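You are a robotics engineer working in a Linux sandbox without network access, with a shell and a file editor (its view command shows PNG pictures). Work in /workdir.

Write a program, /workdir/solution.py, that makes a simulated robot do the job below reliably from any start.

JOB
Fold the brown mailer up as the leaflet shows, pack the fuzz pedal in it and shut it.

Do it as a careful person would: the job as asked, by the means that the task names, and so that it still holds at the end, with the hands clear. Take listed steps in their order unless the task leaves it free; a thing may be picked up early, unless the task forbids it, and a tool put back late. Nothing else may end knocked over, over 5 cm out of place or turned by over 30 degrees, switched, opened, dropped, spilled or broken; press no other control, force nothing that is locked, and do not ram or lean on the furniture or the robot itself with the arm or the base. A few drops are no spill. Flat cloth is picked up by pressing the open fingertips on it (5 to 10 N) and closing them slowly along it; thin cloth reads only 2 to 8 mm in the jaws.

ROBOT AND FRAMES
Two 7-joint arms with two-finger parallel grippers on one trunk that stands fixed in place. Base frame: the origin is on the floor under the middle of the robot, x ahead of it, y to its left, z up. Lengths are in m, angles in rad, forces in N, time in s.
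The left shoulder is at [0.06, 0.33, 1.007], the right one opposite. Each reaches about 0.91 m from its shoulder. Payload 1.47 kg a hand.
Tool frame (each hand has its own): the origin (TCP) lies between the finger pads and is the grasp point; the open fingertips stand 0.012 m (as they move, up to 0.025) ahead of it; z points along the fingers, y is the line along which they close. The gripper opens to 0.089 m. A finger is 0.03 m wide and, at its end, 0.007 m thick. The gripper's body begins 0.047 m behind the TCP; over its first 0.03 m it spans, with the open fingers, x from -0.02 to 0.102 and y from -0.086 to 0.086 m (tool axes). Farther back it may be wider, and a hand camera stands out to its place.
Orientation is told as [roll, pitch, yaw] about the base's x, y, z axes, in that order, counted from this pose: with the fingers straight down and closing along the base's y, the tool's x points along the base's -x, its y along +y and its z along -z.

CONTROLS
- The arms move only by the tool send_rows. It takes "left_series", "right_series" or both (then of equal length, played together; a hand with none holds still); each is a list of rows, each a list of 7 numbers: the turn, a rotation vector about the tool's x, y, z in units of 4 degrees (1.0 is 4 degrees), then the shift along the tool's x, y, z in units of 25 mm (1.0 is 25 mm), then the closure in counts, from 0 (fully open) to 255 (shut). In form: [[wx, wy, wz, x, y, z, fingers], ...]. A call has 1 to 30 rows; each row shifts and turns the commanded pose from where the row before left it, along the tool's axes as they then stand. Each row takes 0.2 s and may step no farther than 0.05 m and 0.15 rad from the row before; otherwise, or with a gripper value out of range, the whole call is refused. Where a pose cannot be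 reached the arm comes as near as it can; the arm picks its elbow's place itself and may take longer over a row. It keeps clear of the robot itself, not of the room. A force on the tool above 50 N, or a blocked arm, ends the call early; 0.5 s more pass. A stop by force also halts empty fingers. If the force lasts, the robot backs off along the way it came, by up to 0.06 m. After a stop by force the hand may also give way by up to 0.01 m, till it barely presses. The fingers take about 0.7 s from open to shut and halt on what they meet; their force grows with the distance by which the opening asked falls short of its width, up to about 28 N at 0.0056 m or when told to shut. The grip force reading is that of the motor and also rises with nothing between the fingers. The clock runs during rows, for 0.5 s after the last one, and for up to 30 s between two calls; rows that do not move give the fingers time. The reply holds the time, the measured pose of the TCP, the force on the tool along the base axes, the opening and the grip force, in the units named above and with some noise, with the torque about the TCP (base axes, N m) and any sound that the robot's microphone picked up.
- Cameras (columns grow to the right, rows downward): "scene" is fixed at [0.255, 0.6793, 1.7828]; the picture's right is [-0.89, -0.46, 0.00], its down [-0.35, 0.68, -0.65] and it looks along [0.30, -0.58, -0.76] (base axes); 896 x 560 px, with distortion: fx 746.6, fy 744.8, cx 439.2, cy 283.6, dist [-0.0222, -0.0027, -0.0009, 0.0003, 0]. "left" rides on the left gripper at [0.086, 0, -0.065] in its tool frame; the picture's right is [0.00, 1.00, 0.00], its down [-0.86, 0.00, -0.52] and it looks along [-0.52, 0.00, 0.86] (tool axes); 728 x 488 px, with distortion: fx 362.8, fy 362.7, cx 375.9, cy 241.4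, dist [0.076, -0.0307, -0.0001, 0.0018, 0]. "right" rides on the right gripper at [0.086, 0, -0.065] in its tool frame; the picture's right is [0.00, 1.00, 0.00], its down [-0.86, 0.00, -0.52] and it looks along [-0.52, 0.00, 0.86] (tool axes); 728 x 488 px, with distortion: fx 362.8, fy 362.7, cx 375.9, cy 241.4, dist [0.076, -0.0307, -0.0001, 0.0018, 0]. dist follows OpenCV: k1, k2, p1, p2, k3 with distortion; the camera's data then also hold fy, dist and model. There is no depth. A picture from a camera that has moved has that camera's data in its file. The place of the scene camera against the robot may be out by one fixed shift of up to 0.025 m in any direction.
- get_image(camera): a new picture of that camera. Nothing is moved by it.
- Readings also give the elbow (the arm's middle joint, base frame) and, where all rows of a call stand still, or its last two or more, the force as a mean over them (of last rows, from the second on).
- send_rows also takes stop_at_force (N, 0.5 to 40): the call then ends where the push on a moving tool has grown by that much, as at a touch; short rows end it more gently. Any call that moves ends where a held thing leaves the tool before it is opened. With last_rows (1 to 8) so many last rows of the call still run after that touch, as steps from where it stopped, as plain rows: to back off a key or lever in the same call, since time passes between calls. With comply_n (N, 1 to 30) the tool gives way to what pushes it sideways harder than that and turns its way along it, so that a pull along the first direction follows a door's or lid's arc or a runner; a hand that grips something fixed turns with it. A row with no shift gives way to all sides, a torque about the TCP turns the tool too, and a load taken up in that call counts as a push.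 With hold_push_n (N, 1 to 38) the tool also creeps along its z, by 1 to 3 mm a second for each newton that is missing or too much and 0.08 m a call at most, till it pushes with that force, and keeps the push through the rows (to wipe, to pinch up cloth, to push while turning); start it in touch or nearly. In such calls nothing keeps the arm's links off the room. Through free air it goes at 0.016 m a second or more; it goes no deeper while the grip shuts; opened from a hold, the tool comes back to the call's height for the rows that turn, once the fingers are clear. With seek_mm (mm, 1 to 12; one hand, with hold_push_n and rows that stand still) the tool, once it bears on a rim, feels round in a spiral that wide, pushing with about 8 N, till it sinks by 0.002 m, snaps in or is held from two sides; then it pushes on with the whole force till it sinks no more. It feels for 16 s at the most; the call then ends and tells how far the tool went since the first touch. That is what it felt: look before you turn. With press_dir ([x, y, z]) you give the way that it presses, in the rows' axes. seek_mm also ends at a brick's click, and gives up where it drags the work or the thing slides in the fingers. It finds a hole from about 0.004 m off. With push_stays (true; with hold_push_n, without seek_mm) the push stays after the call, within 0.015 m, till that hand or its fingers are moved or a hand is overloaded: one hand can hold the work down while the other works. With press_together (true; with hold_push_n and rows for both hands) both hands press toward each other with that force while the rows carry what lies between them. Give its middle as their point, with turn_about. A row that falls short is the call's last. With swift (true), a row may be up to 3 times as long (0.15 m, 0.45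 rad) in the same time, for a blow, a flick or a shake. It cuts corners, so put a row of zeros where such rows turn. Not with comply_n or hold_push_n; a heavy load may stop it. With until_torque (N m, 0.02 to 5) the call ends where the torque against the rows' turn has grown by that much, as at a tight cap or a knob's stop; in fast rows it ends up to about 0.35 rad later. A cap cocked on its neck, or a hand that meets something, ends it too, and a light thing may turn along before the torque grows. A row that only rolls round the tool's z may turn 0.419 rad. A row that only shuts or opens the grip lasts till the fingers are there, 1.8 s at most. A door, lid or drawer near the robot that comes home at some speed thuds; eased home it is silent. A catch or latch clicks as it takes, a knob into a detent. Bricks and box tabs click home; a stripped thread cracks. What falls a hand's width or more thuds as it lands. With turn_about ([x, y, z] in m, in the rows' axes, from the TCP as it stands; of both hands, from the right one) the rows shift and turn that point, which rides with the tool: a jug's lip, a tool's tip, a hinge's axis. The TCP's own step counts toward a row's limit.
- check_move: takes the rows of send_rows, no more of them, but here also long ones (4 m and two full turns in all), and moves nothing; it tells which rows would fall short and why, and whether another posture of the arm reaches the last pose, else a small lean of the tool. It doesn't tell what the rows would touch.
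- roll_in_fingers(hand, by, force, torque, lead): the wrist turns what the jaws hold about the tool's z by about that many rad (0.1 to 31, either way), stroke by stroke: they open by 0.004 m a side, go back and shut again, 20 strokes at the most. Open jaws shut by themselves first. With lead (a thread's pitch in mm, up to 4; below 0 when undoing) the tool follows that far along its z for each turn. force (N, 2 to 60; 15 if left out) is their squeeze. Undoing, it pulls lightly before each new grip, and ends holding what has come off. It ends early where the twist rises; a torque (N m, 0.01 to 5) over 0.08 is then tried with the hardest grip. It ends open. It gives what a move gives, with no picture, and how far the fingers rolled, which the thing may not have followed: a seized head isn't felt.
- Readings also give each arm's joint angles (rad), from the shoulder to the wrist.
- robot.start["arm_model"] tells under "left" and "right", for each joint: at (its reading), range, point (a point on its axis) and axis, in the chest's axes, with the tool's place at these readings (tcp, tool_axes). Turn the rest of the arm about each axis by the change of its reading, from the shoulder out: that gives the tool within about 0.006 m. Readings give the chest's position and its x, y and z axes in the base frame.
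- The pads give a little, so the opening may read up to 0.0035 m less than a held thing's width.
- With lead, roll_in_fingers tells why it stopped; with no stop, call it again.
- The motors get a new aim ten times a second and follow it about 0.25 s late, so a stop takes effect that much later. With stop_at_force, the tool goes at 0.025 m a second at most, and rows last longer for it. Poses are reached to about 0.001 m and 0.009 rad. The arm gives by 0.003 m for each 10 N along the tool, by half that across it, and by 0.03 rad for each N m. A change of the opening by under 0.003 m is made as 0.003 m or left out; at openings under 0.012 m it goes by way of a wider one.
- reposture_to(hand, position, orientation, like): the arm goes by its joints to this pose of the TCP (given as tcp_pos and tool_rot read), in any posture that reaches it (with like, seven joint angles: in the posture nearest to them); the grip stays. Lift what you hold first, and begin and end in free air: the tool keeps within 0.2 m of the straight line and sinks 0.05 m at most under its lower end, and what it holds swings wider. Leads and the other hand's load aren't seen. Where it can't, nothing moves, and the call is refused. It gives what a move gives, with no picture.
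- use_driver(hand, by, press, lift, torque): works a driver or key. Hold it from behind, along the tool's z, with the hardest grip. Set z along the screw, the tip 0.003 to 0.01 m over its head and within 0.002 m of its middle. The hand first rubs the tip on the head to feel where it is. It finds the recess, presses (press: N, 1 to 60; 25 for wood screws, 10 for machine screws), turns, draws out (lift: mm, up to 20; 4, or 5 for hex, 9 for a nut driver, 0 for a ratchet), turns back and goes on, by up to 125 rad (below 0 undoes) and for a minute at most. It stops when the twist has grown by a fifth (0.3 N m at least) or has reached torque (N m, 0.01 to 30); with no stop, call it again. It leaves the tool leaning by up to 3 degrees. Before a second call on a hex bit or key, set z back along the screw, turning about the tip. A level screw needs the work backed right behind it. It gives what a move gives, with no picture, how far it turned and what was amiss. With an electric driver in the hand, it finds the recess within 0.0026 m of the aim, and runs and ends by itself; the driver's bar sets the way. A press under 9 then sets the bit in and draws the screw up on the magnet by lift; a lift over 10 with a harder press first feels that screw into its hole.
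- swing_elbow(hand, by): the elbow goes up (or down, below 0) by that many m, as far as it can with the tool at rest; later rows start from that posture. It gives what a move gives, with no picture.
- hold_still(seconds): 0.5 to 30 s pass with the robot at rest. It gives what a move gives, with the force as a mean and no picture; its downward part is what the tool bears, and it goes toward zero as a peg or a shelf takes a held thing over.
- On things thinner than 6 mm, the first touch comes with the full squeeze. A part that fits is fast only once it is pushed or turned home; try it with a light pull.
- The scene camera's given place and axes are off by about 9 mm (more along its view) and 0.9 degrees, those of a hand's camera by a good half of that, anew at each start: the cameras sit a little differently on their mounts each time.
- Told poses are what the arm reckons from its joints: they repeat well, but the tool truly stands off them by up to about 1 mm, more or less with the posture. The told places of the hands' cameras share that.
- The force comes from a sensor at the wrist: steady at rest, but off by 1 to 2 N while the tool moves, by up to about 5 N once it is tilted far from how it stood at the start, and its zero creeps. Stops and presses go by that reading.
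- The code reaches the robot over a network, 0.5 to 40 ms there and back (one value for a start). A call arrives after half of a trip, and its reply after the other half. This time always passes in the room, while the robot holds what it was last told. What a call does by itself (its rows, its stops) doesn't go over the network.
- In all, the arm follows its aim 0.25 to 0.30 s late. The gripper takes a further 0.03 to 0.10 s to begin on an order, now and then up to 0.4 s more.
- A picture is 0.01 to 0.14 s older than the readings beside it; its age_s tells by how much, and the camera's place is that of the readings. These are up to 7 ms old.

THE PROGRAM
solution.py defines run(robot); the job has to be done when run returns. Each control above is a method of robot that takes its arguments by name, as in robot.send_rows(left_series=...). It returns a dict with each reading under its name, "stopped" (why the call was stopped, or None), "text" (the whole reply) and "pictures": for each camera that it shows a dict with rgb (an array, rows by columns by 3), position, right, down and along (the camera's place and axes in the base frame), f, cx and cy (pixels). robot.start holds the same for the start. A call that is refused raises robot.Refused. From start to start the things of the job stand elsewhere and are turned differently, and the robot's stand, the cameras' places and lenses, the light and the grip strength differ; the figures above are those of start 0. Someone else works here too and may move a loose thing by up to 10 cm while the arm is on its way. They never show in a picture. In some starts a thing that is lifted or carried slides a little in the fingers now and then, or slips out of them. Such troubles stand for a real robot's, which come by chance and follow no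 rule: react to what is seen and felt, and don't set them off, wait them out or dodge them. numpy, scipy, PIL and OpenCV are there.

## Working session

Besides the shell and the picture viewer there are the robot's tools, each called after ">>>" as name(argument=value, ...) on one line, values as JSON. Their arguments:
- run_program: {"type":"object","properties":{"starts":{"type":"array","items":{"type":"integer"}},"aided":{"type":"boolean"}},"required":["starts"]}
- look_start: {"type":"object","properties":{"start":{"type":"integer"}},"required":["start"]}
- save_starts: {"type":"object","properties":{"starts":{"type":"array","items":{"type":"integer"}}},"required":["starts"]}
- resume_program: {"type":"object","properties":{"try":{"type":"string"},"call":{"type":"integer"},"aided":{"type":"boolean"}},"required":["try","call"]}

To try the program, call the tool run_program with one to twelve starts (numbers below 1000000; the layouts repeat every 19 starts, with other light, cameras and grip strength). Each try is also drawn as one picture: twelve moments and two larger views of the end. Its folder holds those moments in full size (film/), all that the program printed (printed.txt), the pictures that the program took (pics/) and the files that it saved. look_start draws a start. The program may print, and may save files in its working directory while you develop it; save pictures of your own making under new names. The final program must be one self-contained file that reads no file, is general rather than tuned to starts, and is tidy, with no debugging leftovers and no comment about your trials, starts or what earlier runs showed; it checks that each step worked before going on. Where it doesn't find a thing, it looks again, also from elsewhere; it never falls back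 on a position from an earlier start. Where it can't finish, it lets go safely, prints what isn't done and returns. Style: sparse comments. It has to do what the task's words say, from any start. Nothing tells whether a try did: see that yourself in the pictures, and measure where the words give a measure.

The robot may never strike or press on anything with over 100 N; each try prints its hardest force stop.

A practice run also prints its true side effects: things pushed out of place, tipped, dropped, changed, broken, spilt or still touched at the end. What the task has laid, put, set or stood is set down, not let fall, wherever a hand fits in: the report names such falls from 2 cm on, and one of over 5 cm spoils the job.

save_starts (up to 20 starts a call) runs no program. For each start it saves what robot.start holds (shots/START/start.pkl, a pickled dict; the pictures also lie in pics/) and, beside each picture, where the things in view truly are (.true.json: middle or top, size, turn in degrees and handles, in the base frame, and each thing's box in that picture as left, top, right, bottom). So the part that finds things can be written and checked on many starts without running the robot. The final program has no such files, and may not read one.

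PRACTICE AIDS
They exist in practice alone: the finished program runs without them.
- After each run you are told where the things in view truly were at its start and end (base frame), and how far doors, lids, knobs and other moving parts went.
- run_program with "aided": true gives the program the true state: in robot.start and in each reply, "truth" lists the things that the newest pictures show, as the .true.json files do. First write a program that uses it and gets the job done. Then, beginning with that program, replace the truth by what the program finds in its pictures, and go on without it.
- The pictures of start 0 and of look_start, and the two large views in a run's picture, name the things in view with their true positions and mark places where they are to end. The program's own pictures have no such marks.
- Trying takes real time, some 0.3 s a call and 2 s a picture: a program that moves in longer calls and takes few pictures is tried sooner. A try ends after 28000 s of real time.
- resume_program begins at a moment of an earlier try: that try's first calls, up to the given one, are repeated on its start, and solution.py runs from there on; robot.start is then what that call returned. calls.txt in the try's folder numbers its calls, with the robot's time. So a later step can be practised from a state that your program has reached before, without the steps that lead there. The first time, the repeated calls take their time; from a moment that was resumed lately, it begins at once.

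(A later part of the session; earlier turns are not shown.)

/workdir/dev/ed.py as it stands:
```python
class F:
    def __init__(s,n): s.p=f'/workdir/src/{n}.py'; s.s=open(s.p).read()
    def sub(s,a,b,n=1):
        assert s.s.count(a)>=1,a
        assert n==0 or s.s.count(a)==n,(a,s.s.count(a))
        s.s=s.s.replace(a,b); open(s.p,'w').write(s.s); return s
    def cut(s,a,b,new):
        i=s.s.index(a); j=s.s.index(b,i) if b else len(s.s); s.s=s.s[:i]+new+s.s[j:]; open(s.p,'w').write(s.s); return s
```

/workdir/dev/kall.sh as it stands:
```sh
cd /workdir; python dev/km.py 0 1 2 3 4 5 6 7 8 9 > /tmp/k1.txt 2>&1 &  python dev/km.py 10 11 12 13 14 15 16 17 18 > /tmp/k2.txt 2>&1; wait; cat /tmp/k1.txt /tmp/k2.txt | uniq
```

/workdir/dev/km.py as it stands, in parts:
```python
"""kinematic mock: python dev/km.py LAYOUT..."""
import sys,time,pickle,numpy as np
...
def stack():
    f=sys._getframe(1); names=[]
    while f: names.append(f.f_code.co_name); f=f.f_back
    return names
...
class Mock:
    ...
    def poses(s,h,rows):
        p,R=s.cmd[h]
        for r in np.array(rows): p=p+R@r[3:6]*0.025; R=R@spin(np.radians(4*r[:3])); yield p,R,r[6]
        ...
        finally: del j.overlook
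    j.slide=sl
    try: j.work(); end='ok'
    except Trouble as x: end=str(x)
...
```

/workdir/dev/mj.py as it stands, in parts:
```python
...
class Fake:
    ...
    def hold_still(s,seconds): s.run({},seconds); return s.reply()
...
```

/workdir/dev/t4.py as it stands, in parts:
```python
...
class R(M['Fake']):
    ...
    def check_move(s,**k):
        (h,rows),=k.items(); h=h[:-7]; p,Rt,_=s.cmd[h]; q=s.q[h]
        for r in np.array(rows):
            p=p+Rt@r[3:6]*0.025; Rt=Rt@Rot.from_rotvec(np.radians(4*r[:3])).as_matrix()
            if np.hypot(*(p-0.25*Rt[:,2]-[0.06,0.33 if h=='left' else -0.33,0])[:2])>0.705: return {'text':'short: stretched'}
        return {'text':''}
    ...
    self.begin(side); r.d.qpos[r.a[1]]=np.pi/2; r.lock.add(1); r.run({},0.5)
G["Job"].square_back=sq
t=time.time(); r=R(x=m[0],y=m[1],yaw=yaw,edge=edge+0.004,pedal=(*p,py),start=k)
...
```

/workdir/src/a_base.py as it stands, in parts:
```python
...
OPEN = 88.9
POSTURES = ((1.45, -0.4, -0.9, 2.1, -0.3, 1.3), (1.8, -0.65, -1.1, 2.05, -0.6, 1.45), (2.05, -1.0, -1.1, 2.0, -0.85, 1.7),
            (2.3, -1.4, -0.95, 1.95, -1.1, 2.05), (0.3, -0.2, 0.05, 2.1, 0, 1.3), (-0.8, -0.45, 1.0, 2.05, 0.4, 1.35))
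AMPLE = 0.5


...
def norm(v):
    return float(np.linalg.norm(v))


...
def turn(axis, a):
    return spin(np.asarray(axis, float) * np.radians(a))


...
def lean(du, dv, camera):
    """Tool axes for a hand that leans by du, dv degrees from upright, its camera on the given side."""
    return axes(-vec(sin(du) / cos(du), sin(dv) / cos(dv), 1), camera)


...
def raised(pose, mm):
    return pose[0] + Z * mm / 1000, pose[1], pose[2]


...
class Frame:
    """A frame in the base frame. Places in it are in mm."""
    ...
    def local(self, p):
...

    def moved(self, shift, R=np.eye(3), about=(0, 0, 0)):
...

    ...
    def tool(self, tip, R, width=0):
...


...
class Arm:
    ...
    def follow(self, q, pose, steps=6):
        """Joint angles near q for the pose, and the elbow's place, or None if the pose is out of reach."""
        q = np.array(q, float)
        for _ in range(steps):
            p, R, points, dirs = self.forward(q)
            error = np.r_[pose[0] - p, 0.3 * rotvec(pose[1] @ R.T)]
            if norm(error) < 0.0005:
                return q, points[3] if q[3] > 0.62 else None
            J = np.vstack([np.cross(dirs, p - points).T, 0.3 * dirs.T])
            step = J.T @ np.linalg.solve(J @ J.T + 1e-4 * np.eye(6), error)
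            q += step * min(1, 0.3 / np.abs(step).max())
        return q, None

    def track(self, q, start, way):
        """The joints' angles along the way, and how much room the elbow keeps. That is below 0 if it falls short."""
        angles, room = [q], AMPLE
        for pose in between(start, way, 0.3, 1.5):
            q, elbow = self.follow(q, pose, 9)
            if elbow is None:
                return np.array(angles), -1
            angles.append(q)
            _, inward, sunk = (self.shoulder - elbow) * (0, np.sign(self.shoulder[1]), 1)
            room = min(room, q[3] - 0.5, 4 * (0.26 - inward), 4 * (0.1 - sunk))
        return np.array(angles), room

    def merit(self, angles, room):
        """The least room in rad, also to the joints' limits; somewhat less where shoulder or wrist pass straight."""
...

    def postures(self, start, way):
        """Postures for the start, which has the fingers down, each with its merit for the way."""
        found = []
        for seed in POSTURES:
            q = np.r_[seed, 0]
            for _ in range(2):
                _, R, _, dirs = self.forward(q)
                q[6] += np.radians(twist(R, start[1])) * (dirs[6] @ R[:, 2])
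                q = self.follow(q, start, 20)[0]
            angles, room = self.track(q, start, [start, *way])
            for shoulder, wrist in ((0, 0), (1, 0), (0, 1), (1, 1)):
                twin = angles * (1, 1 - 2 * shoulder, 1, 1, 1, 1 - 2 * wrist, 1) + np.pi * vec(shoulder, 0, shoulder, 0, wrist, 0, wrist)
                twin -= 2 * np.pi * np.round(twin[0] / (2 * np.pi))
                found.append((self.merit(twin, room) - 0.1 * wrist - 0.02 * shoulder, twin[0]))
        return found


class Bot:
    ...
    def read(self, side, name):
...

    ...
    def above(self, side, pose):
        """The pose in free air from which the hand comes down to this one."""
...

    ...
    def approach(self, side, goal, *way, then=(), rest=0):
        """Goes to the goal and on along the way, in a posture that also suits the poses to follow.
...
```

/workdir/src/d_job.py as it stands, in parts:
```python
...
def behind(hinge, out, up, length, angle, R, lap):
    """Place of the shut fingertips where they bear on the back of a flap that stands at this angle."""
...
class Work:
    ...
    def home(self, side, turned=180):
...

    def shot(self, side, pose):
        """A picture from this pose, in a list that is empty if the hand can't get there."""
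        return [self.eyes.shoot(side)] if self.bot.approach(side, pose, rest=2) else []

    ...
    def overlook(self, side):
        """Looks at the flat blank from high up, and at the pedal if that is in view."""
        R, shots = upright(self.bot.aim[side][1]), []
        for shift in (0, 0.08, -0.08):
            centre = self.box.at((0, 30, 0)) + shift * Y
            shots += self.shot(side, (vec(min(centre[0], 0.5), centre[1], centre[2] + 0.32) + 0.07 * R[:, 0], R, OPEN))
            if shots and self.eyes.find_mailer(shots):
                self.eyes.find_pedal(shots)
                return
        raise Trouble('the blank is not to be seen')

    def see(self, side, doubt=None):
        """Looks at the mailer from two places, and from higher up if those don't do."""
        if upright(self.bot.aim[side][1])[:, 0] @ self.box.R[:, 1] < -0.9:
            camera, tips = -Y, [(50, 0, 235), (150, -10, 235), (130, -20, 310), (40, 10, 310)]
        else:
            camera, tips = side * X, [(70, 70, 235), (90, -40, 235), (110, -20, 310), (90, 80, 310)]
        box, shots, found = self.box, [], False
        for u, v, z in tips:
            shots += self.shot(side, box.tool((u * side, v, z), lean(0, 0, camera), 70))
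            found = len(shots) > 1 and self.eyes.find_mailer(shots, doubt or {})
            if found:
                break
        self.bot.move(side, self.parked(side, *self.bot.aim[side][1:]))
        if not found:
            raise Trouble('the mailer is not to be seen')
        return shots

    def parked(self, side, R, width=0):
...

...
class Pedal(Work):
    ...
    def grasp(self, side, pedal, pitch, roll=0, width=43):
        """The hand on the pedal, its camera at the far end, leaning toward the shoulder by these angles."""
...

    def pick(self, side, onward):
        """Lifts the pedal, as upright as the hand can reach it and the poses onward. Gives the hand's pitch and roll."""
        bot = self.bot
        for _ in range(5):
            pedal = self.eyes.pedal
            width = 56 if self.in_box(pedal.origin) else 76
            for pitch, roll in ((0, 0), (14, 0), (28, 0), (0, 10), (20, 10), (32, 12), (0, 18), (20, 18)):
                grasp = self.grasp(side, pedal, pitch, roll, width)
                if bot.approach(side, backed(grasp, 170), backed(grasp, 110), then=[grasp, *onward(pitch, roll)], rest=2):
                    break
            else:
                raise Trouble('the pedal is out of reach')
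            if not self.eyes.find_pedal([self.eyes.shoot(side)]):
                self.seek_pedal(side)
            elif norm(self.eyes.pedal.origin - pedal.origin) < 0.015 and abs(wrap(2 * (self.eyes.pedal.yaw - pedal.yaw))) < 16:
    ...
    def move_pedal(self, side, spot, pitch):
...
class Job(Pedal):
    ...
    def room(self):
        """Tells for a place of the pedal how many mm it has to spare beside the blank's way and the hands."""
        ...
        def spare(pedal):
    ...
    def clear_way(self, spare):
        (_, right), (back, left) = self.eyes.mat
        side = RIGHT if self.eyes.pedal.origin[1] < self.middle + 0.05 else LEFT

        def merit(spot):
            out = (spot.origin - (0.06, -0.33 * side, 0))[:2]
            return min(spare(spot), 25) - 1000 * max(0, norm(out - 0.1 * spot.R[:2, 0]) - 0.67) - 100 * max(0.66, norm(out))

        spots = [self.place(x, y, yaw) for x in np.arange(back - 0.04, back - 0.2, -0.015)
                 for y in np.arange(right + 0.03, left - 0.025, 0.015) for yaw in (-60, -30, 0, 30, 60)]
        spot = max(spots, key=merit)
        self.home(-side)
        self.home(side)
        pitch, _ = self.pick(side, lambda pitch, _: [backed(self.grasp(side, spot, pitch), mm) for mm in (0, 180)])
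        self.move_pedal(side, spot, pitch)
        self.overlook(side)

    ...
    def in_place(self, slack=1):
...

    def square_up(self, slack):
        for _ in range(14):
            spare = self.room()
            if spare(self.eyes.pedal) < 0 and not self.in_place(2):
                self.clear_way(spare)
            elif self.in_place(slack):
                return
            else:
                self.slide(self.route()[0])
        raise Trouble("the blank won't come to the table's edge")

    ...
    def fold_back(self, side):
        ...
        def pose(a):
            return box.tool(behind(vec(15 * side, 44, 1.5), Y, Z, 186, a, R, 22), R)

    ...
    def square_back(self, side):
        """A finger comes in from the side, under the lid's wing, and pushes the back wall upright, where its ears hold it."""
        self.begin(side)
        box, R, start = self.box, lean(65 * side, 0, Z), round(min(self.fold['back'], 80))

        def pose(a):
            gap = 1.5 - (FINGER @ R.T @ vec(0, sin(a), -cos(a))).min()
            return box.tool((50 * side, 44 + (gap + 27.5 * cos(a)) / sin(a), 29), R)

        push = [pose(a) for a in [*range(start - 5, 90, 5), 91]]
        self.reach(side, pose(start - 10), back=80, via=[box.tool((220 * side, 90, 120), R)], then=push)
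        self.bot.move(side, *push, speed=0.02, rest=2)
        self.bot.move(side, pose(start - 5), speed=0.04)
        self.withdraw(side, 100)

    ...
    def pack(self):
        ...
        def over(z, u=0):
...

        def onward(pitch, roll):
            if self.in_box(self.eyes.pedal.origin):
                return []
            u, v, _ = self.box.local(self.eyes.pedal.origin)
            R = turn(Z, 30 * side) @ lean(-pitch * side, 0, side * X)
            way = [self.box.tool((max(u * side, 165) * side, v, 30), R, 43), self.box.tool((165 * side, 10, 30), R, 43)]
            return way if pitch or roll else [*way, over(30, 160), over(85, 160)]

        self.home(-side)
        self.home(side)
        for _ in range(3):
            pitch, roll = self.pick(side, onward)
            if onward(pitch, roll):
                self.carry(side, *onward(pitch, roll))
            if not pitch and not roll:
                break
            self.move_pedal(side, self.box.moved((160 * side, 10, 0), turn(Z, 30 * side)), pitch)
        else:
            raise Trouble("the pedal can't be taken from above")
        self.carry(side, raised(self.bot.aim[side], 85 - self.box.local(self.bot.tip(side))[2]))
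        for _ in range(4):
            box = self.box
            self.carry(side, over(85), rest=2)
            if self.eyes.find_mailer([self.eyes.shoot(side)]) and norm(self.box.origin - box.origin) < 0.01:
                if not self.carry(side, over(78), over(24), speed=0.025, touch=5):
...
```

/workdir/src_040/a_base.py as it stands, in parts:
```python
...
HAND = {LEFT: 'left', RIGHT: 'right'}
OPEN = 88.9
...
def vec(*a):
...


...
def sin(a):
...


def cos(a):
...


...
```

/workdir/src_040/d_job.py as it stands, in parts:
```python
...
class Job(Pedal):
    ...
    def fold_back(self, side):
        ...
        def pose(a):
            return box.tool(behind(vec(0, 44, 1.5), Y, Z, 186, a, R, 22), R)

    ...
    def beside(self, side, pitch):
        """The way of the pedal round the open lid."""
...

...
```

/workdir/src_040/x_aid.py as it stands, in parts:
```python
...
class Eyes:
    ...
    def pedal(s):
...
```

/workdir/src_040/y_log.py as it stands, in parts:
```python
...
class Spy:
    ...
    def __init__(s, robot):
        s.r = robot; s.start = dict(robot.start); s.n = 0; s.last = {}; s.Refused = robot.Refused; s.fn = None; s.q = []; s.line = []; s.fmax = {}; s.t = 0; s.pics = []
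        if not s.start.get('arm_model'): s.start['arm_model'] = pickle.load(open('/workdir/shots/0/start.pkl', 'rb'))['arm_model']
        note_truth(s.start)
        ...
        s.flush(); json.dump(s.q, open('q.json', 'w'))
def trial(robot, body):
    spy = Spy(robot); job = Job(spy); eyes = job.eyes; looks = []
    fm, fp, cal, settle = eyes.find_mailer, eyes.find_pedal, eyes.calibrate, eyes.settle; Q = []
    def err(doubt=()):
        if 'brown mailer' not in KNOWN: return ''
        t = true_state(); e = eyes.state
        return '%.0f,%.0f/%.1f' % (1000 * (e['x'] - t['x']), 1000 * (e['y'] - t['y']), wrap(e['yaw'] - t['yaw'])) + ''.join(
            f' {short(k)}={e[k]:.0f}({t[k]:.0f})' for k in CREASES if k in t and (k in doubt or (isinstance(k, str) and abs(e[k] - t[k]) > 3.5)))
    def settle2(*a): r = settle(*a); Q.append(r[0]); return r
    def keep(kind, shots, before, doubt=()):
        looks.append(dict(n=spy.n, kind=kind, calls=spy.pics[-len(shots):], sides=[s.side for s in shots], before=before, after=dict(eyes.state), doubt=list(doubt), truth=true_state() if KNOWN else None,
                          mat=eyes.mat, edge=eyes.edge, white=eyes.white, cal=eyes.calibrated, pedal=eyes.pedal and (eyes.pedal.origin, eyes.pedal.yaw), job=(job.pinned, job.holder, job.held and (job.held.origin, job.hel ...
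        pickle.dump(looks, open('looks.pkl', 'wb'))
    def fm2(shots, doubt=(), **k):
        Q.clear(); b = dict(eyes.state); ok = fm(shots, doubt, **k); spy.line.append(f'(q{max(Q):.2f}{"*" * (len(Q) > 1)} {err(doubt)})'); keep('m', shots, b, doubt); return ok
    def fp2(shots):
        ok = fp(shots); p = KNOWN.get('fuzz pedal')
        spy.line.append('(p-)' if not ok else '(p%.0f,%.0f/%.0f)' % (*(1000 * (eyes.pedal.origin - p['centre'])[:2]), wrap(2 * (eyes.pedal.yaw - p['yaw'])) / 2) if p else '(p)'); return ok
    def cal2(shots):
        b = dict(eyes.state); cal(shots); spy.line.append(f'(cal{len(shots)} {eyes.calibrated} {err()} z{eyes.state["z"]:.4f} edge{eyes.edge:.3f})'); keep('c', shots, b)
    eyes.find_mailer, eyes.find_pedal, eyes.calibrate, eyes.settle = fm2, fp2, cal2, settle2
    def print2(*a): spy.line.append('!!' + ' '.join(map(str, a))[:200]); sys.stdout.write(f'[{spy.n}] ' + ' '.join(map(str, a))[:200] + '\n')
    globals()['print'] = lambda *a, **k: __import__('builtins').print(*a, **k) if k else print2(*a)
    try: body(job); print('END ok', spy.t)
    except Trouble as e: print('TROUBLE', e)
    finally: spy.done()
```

```bash
cd /workdir && python - <<'E'
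exec(open('dev/ed.py').read())
f=F('a_base')
f.sub("q[3] > 0.62","q[3] > 0.52").sub("q[3] - 0.5, 4 * (0.26 - inward)","q[3] - 0.5, 3 * (0.23 - inward)").sub("- 0.1 * wrist","- 0.15 * wrist")
f=F('d_job')
f.sub('''    def shot(self, side, pose):''','''    def shot(self, side, pose, *then):''').sub("self.bot.approach(side, pose, rest=2)","self.bot.approach(side, pose, then=then, rest=2)")
f.sub("shots += self.shot(side, (vec(min(centre[0], 0.5), centre[1], centre[2] + 0.32) + 0.07 * R[:, 0], R, OPEN))",
      "pose = vec(min(centre[0], 0.5), centre[1], centre[2] + 0.32) + 0.07 * R[:, 0], R, OPEN\n            shots += self.shot(side, self.bot.above(side, pose))")
f.sub('''        box, shots, found = self.box, [], False
        for u, v, z in tips:
            shots += self.shot(side, box.tool((u * side, v, z), lean(0, 0, camera), 70))
''','''        poses = [self.box.tool((u * side, v, z), lean(0, 0, camera), 70) for u, v, z in tips]
        shots, found = [], False
        for pose in poses:
            shots += self.shot(side, pose, poses[1], self.parked(side, pose[1]))
''')
f.sub("(0, 18), (20, 18)):","(0, 18), (20, 18), (32, 18)):")
f.cut("            u, v, _ = self.box.local(self.eyes.pedal.origin)\n            R = turn","        self.home(-side)",'''            u, v, _ = self.box.local(self.eyes.pedal.origin)
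            way = [raised(self.grasp(side, beside(*place, pitch or roll), pitch), 18) for place in ((max(u * side, 172), v), (165, 10))]
            return way if pitch or roll else [*way, over(30, 160), over(85, 160)]

''')
f.sub('''        def onward(pitch, roll):''','''        def beside(u, v, slanted):
            return self.box.moved((u * side, v, 0), turn(Z, (110 if slanted else 30) * side))

        def onward(pitch, roll):''')
f.sub("self.move_pedal(side, self.box.moved((160 * side, 10, 0), turn(Z, 30 * side)), pitch)","self.move_pedal(side, beside(155, 10, True), pitch)")
s=open('dev/km.py').read()
s=s.replace("    j.slide=sl\n","    j.slide=sl; mp=j.move_pedal\n    def mp2(side,spot,pitch): print('   pedal',HAND[side][0],e.pedal.origin[:2].round(3),round(e.pedal.yaw),'->',spot.origin[:2].round(3),round(spot.yaw),'pitch',pitch,'spare',round(j.room()(spot))) if 'pack' not in stack() else print('   restage',pitch); mp(side,spot,pitch)\n    j.move_pedal=mp2\n")
open('dev/km.py','w').write(s)
E
bash dev/kall.sh
```

```text
== 0 ok t738 cpu6 rep 21
   room  | near roll/l=0.15
   pedal r [0.682 0.021] 100 -> [ 0.7   -0.053] 30 pitch 14 spare 30
== 1 ok t797 cpu7 rep 24
   room crease_back/r=0.05[-0.8,-0.6,2.1,2.5,-0.1,0.2,3.0] shut/r=-1.00[0.5,1.2,1.1,0.4,2.2,-1.6,-0.7] see -/r=-0.53[-0.0,1.4,2.2,1.4,1.6,-2.2,-0.2] | near roll/r=0.15 shut/r=0.13
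== 2 ok t808 cpu6 rep 20
   room  | near 
== 3 ok t743 cpu6 rep 21
   room shut/r=0.11 see -/r=0.14 | near shut/r=0.14
   pedal r [ 0.676 -0.148] 35 -> [ 0.75  -0.153] 0 pitch 14 spare 28
   restage 14
== 4 ok t776 cpu7 rep 19
   room crease_back/r=0.05[-0.9,-0.5,2.1,2.6,-0.2,0.1,3.0] see -/r=-0.52[-0.2,1.4,2.2,1.3,1.5,-2.2,-0.4] shut/r=-1.00[0.3,1.3,1.4,0.3,2.0,-1.7,-0.9] | near shut/r=0.15
   pedal r [ 0.608 -0.153] 12 -> [ 0.715 -0.153] 60 pitch 0 spare 25
== 5 ok t763 cpu6 rep 19
   room  | near 
== 6 ok t737 cpu6 rep 19
   room  | near 
   pedal r [ 0.644 -0.131] 76 -> [ 0.705 -0.153] 60 pitch 0 spare 24
== 7 ok t761 cpu7 rep 19
   room crease_back/r=0.19 see -/r=-0.52[-0.2,1.4,2.2,1.3,1.5,-2.2,-0.4] shut/r=-1.00[0.3,1.3,1.4,0.3,2.0,-1.7,-0.9] | near shut/r=0.15
   pedal r [0.771 0.002] -41 -> [ 0.69  -0.003] 0 pitch 20 spare -4
   pedal r [ 0.69  -0.003] 0 -> [ 0.69  -0.003] 0 pitch 14 spare -4
Could not yet slide the blank to the table's edge: the blank won't come to the table's edge
   pedal r [ 0.69  -0.003] 0 -> [ 0.69  -0.003] 0 pitch 14 spare -4
Could not yet slide the blank to the table's edge: the blank won't come to the table's edge
   pedal r [ 0.69  -0.003] 0 -> [ 0.69  -0.003] 0 pitch 14 spare -4
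Could not yet slide the blank to the table's edge: the blank won't come to the table's edge
== 8 could not slide the blank to the table's edge t1257 cpu19 rep 42
   room  | near 
   restage 14
== 9 ok t773 cpu7 rep 24
   room see -/r=-0.41[0.0,1.3,2.0,1.0,1.6,-2.1,-0.5] hold/l=0.17 fold_ears/l=0.17 shut/r=-1.00[0.2,1.3,1.6,0.7,1.8,-1.7,-0.6] | near shut/r=0.13
   pedal r [ 0.707 -0.193] -35 -> [ 0.78  -0.203] 60 pitch 14 spare 33
   restage 14
== 10 ok t774 cpu7 rep 16
   room shut/r=-1.00[0.3,1.2,1.2,0.4,2.1,-1.6,-0.9] see -/r=-0.52[-0.2,1.4,2.2,1.3,1.6,-2.2,-0.4] | near shut/r=0.15
   pedal r [ 0.588 -0.091] -22 -> [ 0.685 -0.103] 0 pitch 0 spare 26
== 11 ok t817 cpu7 rep 22
   room shut/r=0.11 see -/r=0.14 | near shut/r=0.14
   restage 28
== 12 ok t842 cpu7 rep 22
   room fold_ears/l=0.15 roll/l=0.16 shut/r=-1.00[0.5,1.3,1.4,0.4,2.0,-1.7,-0.7] see -/r=-1.00[0.9,1.2,1.7,-0.5,1.3,-1.9,-1.2] | near shut/r=0.15
   pedal r [ 0.597 -0.142] 108 -> [ 0.68  -0.153] 30 pitch 0 spare 31
== 13 ok t777 cpu6 rep 18
   room  | near 
   pedal r [ 0.582 -0.154] -1 -> [ 0.68  -0.153] -60 pitch 0 spare 39
== 14 ok t821 cpu7 rep 20
   room  | near 
   restage 20
== 15 ok t826 cpu7 rep 20
   room crease_back/r=0.05[-0.9,-0.5,2.1,2.6,-0.2,0.1,3.0] see -/r=-0.49[-0.1,1.4,2.1,1.2,1.6,-2.1,-0.4] shut/r=-1.00[0.3,1.3,1.5,0.5,1.9,-1.7,-0.7] | near shut/r=0.14
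   pedal r [0.596 0.067] 15 -> [ 0.7   -0.003] 30 pitch 14 spare 30
   restage 14
== 16 ok t813 cpu7 rep 22
   room fold_ears/l=0.15 roll/l=0.16 shut/r=-1.00[0.5,1.3,1.4,0.4,1.9,-1.7,-0.7] see -/r=-1.00[0.9,1.2,1.7,-0.5,1.3,-1.9,-1.2] | near shut/r=0.15
   pedal r [ 0.686 -0.204] -141 -> [0.67  0.142] 30 pitch 14 spare 12
== 17 ok t772 cpu7 rep 22
   room  | near roll/l=0.15
   pedal r [ 0.656 -0.048] 100 -> [ 0.73  -0.053] 30 pitch 14 spare 31
   restage 14
== 18 ok t808 cpu7 rep 21
   room crease_back/r=0.05[-0.8,-0.6,2.1,2.5,-0.1,0.2,3.0] shut/r=-1.00[0.5,1.2,1.2,0.4,2.2,-1.6,-0.7] see -/r=-0.53[-0.0,1.4,2.2,1.4,1.6,-2.2,-0.2] | near roll/r=0.15 shut/r=0.13
```

```bash
cd /workdir && python - <<'E'
exec(open('dev/ed.py').read())
f=F('a_base')
f.cut("POSTURES = ((","AMPLE","""POSTURES = ((1.45, -0.4, -0.9, 2.1, -0.3, 1.3), (1.8, -0.65, -1.1, 2.05, -0.6, 1.45), (2.05, -1.0, -1.1, 2.0, -0.85, 1.7),
            (2.3, -1.4, -0.95, 1.95, -1.1, 2.05), (0.3, -0.2, 0.05, 2.1, 0, 1.3), (-0.8, -0.45, 1.0, 2.05, 0.4, 1.35),
            (-0.6, 0.8, 1.6, 1.6, 2.4, -1.5), (-0.4, 1.1, 1.6, 1.6, 2.0, -1.5))
""")
f.cut("            for shoulder, wrist in","        return found",'''            for twin in (angles, angles * (1, -1, 1, 1, 1, 1, 1) + (np.pi, 0, np.pi, 0, 0, 0, 0)):
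                twin = twin - 2 * np.pi * np.round(twin[0] / (2 * np.pi))
                found.append((self.merit(twin, room) - 0.1 * (q[5] < 0), twin[0]))
''')
f=F('d_job')
f.sub("return min(spare(spot), 25) - 1000 * max(0, norm(out - 0.1 * spot.R[:2, 0]) - 0.67)","return np.interp(spare(spot), [-200, 6, 25], [-800, 6, 25]) - 1000 * max(0, norm(out - 0.1 * spot.R[:2, 0]) - 0.68)")
f.sub("spare = self.room()\n            if spare(self.eyes.pedal) < 0 and not self.in_place(2):\n                self.clear_way(spare)",
"spare = self.room()\n            if spare(self.eyes.pedal) < -10 * moves and not self.in_place(2):\n                self.clear_way(spare)\n                moves += 1")
f.sub("    def square_up(self, slack):\n","    def square_up(self, slack):\n        moves = 0\n")
E
bash dev/kall.sh
```

```text
== 0 ok t741 cpu7 rep 22
   room fold_front/r=0.20 see -/r=0.18 | near roll/l=0.15
   pedal r [0.682 0.021] 100 -> [ 0.7   -0.053] 30 pitch 14 spare 30
== 1 ok t793 cpu9 rep 23
   room crease_back/r=0.05[-0.8,-0.6,2.1,2.5,-0.1,0.2,3.0] | near roll/r=0.15
== 2 ok t808 cpu7 rep 20
   room  | near 
== 3 ok t743 cpu7 rep 21
   room  | near 
   pedal r [ 0.676 -0.148] 35 -> [ 0.75  -0.153] 0 pitch 14 spare 28
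   restage 14
== 4 ok t781 cpu8 rep 21
   room crease_back/r=0.05[-0.9,-0.5,2.1,2.6,-0.2,0.1,3.0] | near 
   pedal r [ 0.608 -0.153] 12 -> [ 0.715 -0.153] 60 pitch 0 spare 25
== 5 ok t763 cpu8 rep 19
   room  | near 
== 6 ok t737 cpu7 rep 19
   room  | near 
   pedal r [ 0.644 -0.131] 76 -> [ 0.705 -0.153] 60 pitch 0 spare 24
== 7 ok t766 cpu7 rep 21
   room crease_back/r=0.19 | near 
   pedal r [0.771 0.002] -41 -> [ 0.765 -0.003] 30 pitch 20 spare 9
   restage 14
== 8 ok t851 cpu8 rep 25
   room fold_ears/l=0.12 roll/l=0.14 | near 
   restage 14
== 9 ok t777 cpu8 rep 25
   room crease_back/r=0.13 see -/r=0.06[-0.3,0.8,1.4,1.4,2.4,-1.6,-0.5] fold_front/r=0.13 hold/l=0.17 fold_ears/l=0.17 | near 
   pedal r [ 0.707 -0.193] -35 -> [ 0.78  -0.203] 60 pitch 14 spare 33
   restage 14
== 10 ok t783 cpu8 rep 18
   room crease_back/r=0.14 see -/r=0.10 | near 
   pedal r [ 0.588 -0.091] -22 -> [ 0.685 -0.103] 0 pitch 0 spare 26
== 11 ok t815 cpu7 rep 21
   room  | near 
   restage 28
== 12 ok t838 cpu8 rep 22
   room fold_ears/l=0.15 roll/l=0.16 | near 
   pedal r [ 0.597 -0.142] 108 -> [ 0.68  -0.153] 30 pitch 0 spare 31
== 13 ok t777 cpu7 rep 20
   room  | near 
   pedal r [ 0.582 -0.154] -1 -> [ 0.68  -0.153] -60 pitch 0 spare 39
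== 14 ok t821 cpu8 rep 20
   room  | near 
   restage 20
== 15 ok t830 cpu8 rep 21
   room crease_back/r=0.05[-0.9,-0.5,2.1,2.6,-0.2,0.1,3.0] | near 
   pedal r [0.596 0.067] 15 -> [ 0.7   -0.003] 30 pitch 14 spare 30
   restage 14
== 16 ok t813 cpu8 rep 23
   room fold_ears/l=0.15 roll/l=0.16 | near 
   pedal r [ 0.686 -0.204] -141 -> [0.67  0.157] 30 pitch 14 spare 21
== 17 ok t779 cpu8 rep 23
   room fold_front/r=0.20 see -/r=0.18 | near roll/l=0.15
   pedal r [ 0.656 -0.048] 100 -> [ 0.73  -0.053] 30 pitch 14 spare 31
   restage 14
== 18 ok t808 cpu8 rep 21
   room crease_back/r=0.05[-0.8,-0.6,2.1,2.5,-0.1,0.2,3.0] | near roll/r=0.15
```

```bash
cd /workdir && sed -i 's/^G\["Job"\].square_back=sq/#&/' dev/t4.py && sed -i 's/>0.705: return/>0.73: return/' dev/t4.py && (python dev/t4.py 0 z5 > /tmp/t0.txt 2>&1 & python dev/t4.py 12 z5 > /tmp/t12.txt 2>&1; wait); cat /tmp/t0.txt /tmp/t12.txt; grep -v " see:" /tmp/w0/log.txt | cut -c1-700
```

```text
[311] Could not yet square the back wall: the crease doesn't hold
[362] Could not yet square the back wall: the crease doesn't hold
[413] Could not yet square the back wall: the crease doesn't hold
[420] TROUBLE could not square the back wall
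142.87538695335388
[325] Could not yet square the back wall: the crease doesn't hold
[379] Could not yet square the back wall: the crease doesn't hold
[433] Could not yet square the back wall: the crease doesn't hold
[440] TROUBLE could not square the back wall
155.15334057807922
1-7 t8 survey: [1]@492,-23,732/-104,P633,-200,740/-163/0 (q0.83* 3,2/0.0) (p3,2/-0) | F l0 r0
8-12 t16 tele: [8]@420,10,732/-90 (q0.56* -3,-2/-0.2) (p-) | F l0 r0
13-33 t54 lay_out: (cal6 True 0,0/-0.1 z0.7300 edge0.348) (p-) | F r0 l0
34-63 t106 crease_back: (q0.47 0,0/-0.1) [46]@420,12,732/-90 [47]B81,L7,@462,13,783/-90 [48]B40,L1,@429,13,761/-90 [54]@417,13,732/-90 | F l16 r9
73-81 t141 fold_front: [77]F124,@427,12,732/-84 [78]F136 [79]F70 | F r4
89-109 t192 fold_back: (q0.63 0,0/-0.1) [106]B139,L10,@420,11,732/-80 [107]B70,L-0 | F l1 r15
115-155 t279 fold_ears: (q0.43 0,-0/-0.1) [128]@448,10,732/-90 (q0.54 0,-0/-0.0) [142]rF120 [143]rF144 [144]rF77 [151]rB113,@449,13,732/-89 [152]B61,rB138 [153]B70,rB74,@448,11,732/-90 | F l0 r3
165-204 t370 fold_ears: [167]<!! left Q7 4.7> (q0.67 1,-0/-0.1) [178]<!! left Q7 4.8> (q0.50 -0,0/-0.2) [191]lF120 [192]lF144 [193]lF77 [200]lB113,@450,8,732/-91 [201]B62,lB138 [202]B70,lB74,@449,10,732/-90 | F l3 r0
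212-285 t498 roll: [216]F64,@448,8,754/-90 [218]F71,lO10,lT6,lI6,@448,11,734/-90 [219]lO51,@448,12,737/-89 [220]F90,lF86,@449,11,734/-90 [221]lB89,lO88 [222]lT40,@449,10,732/-90 [224]lT75,lI59 [225]lT87,lI93 [227]B64 (q0.33* 0,0/-0.1) (q0.52 0,0/-0.1) (q0.55 0,0/-0.1) [261]@449,12,748/-90 [263]rO11,rT7,rI6,@449,10,733/-90 [264]rF86,rO52 [266]rB89,rO89 [267]rT41 [269]rT76,rI58 [270]rI101 [271]rI92 [272]rI85 (q0.28* 1,-0/-0.2) | F l9 r10
286-293 t522 square_back: [289]<!! right lid wing~right LINK 2.5, right lid wing~right BODY 2.5> [290]@443,4,738/-95,<!! right lid wing~right BODY 4.9, right lid wing~right CAM 1.4> [291]@450,10,734/-90,<!! right lid wing~right CAM 1.3, right lid wing~right BODY 2.3> | F r10
299-306 t555 square_back: [302]<!! right lid wing~right LINK 2.5, right lid wing~right BODY 3.5> [303]@442,4,738/-95,<!! right lid wing~right BODY 4.9, right lid wing~right CAM 1.6> [304]@450,10,734/-90,<!! right lid wing~right CAM 0.4, right lid wing~right BODY 2.5> | F r10
312-318 t575 let_go: [314]@449,10,732/-90 | F r0 l0
324-344 t626 square_back: (q0.58 -1,0/-0.3) (q0.49 -0,0/-0.1) [340]@449,10,734/-90,<!! right lid wing~right LINK 2.5, right lid wing~right BODY 3.1> [341]@441,4,739/-95,<!! right lid wing~right BODY 4.7, right lid wing~right CAM 1.6> [342]@449,10,734/-90,<!! right lid wing~right CAM 1.3, right lid wing~right BODY 2.5> | F l2 r10
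350-357 t659 square_back: [353]<!! right lid wing~right LINK 2.5, right lid wing~right BODY 4.0> [354]@441,4,739/-95,<!! right lid wing~right BODY 4.7, right lid wing~right CAM 1.7> [355]@449,10,734/-90,<!! right lid wing~right CAM 1.0, right lid wing~right BODY 2.3> [356]<!! right lid wing~right BODY 1.4> | F r10
363-369 t679 let_go: [365]@448,10,732/-90 | F r0 l0
375-395 t730 square_back: (q0.59 -1,0/-0.2) (q0.50 -0,0/-0.0) [391]@448,10,734/-90,<!! right lid wing~right LINK 2.4, right lid wing~right BODY 3.7> [392]@440,4,739/-95,<!! right lid wing~right BODY 4.7, right lid wing~right CAM 1.8> [393]@448,10,734/-90,<!! right lid wing~right CAM 1.1, right lid wing~right BODY 2.4> [394]<!! right lid wing~right BODY 1.4> | F l1 r10
401-408 t763 square_back: [404]<!! right lid wing~right LINK 2.5, right lid wing~right BODY 3.3> [405]@440,4,739/-95,<!! right lid wing~right BODY 4.8, right lid wing~right CAM 1.7> [406]@448,10,734/-90,<!! right lid wing~right CAM 1.4, right lid wing~right BODY 2.4> [407]<!! right lid wing~right BODY 1.4> | F r10
414-420 t783 let_go: [416]@447,10,732/-91 !!TROUBLE could not square the back wall | F r0 l0
```

```bash
cd /workdir && python - <<'E'
exec(open('dev/ed.py').read())
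f=F('d_job')
f.sub("lean(65 * side, 0, Z)","lean(68 * side, 0, Z)").sub("box.tool((50 * side, 44 + (gap + 27.5 * cos(a)) / sin(a), 29), R)","box.tool((58 * side, 44 + (gap + 26.5 * cos(a)) / sin(a), 28), R)")
f.sub("behind(vec(15 * side, 44, 1.5), Y, Z, 186","behind(vec(0, 44, 1.5), Y, Z, 186")
f=F('y_log')
f.sub("aim=dict(job.bot.aim)))","aim=dict(job.bot.aim), clicks=job.bot.clicks, locked=set(eyes.locked)))")
f.sub("def trial(robot, body):",'''def restore(job, run, n):
    L = [l for l in pickle.load(open(f'/workdir/runs/{run}/looks.pkl', 'rb')) if l['n'] <= n][-1]; e = job.eyes; assert L['n'] == n, L['n']
    e.state.update(L['after']); e.mat, e.edge, e.white, e.calibrated = L['mat'], L['edge'], L['white'], L['cal']; e.locked = L.get('locked', set())
    e.pedal = Frame(L['pedal'][0], turn(Z, L['pedal'][1])); job.pinned, job.holder, held, job.wall, job.packed = L['job']
    job.held = held and Frame(*held); job.bot.aim = L['aim']; job.bot.clicks = L.get('clicks', 2); job.bot.robot.n = n
def trial(robot, body):''')
f.sub("s.r = robot; s.start = dict(robot.start);","s.r = robot; s.start = dict(robot.start); s.start = s.start if 'left_tcp_pos' in s.start else dict(robot.hold_still(seconds=0.5));")
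E
python - <<'E'
import pickle
for l in pickle.load(open('/workdir/runs/040_start0/looks.pkl','rb')):
    if 200<l['n']<275: print(l['n'],l['job'][:2],{k:round(v) for k,v in l['truth'].items() if k in('back','lid',('wall top',1),('wall top',-1))},{k:round(l['after'][k]) for k in('back','lid')})
E
(python dev/t4.py 0 z5 > /tmp/t0.txt 2>&1 & python dev/km.py 4 8 9 10 12 15 > /tmp/k1.txt 2>&1; wait); cat /tmp/k1.txt;  grep "square_back\|fold_back" /tmp/w0/log.txt | cut -c1-500 | head -3
```

```text
211 (None, -1) {'back': 61, 'lid': 2, ('wall top', -1): 1, ('wall top', 1): 94} {'back': 61, 'lid': 0}
219 (None, None) {'back': 61, 'lid': 2, ('wall top', -1): 1, ('wall top', 1): 94} {'back': 62, 'lid': 0}
228 (None, 1) {'back': 61, 'lid': 2, ('wall top', -1): 1, ('wall top', 1): 94} {'back': 62, 'lid': 0}
252 (None, 1) {'back': 61, 'lid': 2, ('wall top', -1): 91, ('wall top', 1): 94} {'back': 61, 'lid': 0}
264 (None, 1) {'back': 74, 'lid': 13, ('wall top', -1): 91, ('wall top', 1): 93} {'back': 84, 'lid': 0}
   pedal r [ 0.676 -0.148] 35 -> [ 0.75  -0.153] 0 pitch 14 spare 28
   restage 14
== 4 ok t781 cpu8 rep 21
   room crease_back/r=0.05[-0.9,-0.5,2.1,2.6,-0.2,0.1,3.0] | near 
   pedal r [0.771 0.002] -41 -> [ 0.765 -0.003] 30 pitch 20 spare 9
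   restage 14
== 8 ok t852 cpu9 rep 25
   room fold_ears/l=0.12 roll/l=0.14 | near 
   restage 14
== 9 ok t777 cpu8 rep 25
   room crease_back/r=0.13 see -/r=0.06[-0.3,0.8,1.4,1.4,2.4,-1.6,-0.5] fold_front/r=0.13 fold_ears/l=0.17 | near 
   pedal r [ 0.707 -0.193] -35 -> [ 0.78  -0.203] 60 pitch 14 spare 33
   restage 14
== 10 ok t785 cpu8 rep 19
   room crease_back/r=0.14 see -/r=0.10 | near 
   restage 28
== 12 ok t838 cpu9 rep 22
   room fold_ears/l=0.15 roll/l=0.16 | near 
   restage 20
== 15 ok t831 cpu9 rep 21
   room crease_back/r=0.05[-0.9,-0.5,2.1,2.6,-0.2,0.1,3.0] | near 
89-109 t192 fold_back: (q0.63 0,0/-0.1) [106]B139,L10,@421,11,732/-81 [107]B70,L-0 | F l1 r15
286-293 t523 square_back: [290]@443,4,738/-95 [291]@449,10,732/-90 | F r8
299-306 t555 square_back: [303]@443,4,738/-95 [304]@449,10,732/-90 | F r8
```

```bash
cd /workdir; ls; ls runs | tail -20; wc -l src/*.py; cat mk.sh
```

```text
__pycache__
dbg
dev
mk.sh
pics
runs
shots
solution.py
src
src_036
src_040
start0
037_start8
038_start0
038_start11
038_start12
038_start15
038_start17
038_start2
038_start5
038_start8
039_start12
039_start2
040_start0
040_start11
040_start13
040_start15
040_start17
040_start2
040_start4
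040_start8
041_start2
  324 src/a_base.py
  169 src/b_see.py
  140 src/c_eyes.py
  717 src/d_job.py
   30 src/x_aid.py
   93 src/y_log.py
    5 src/z1.py
   13 src/z2.py
    5 src/z3.py
   32 src/z4.py
    1 src/z5.py
    1 src/z6.py
   21 src/z7.py
   19 src/z8.py
 1570 total
#!/bin/bash
cd /workdir/src; for n in "$@"; do cat $n.py; done > ../solution.py; python -m py_compile ../solution.py && wc -l ../solution.py
```

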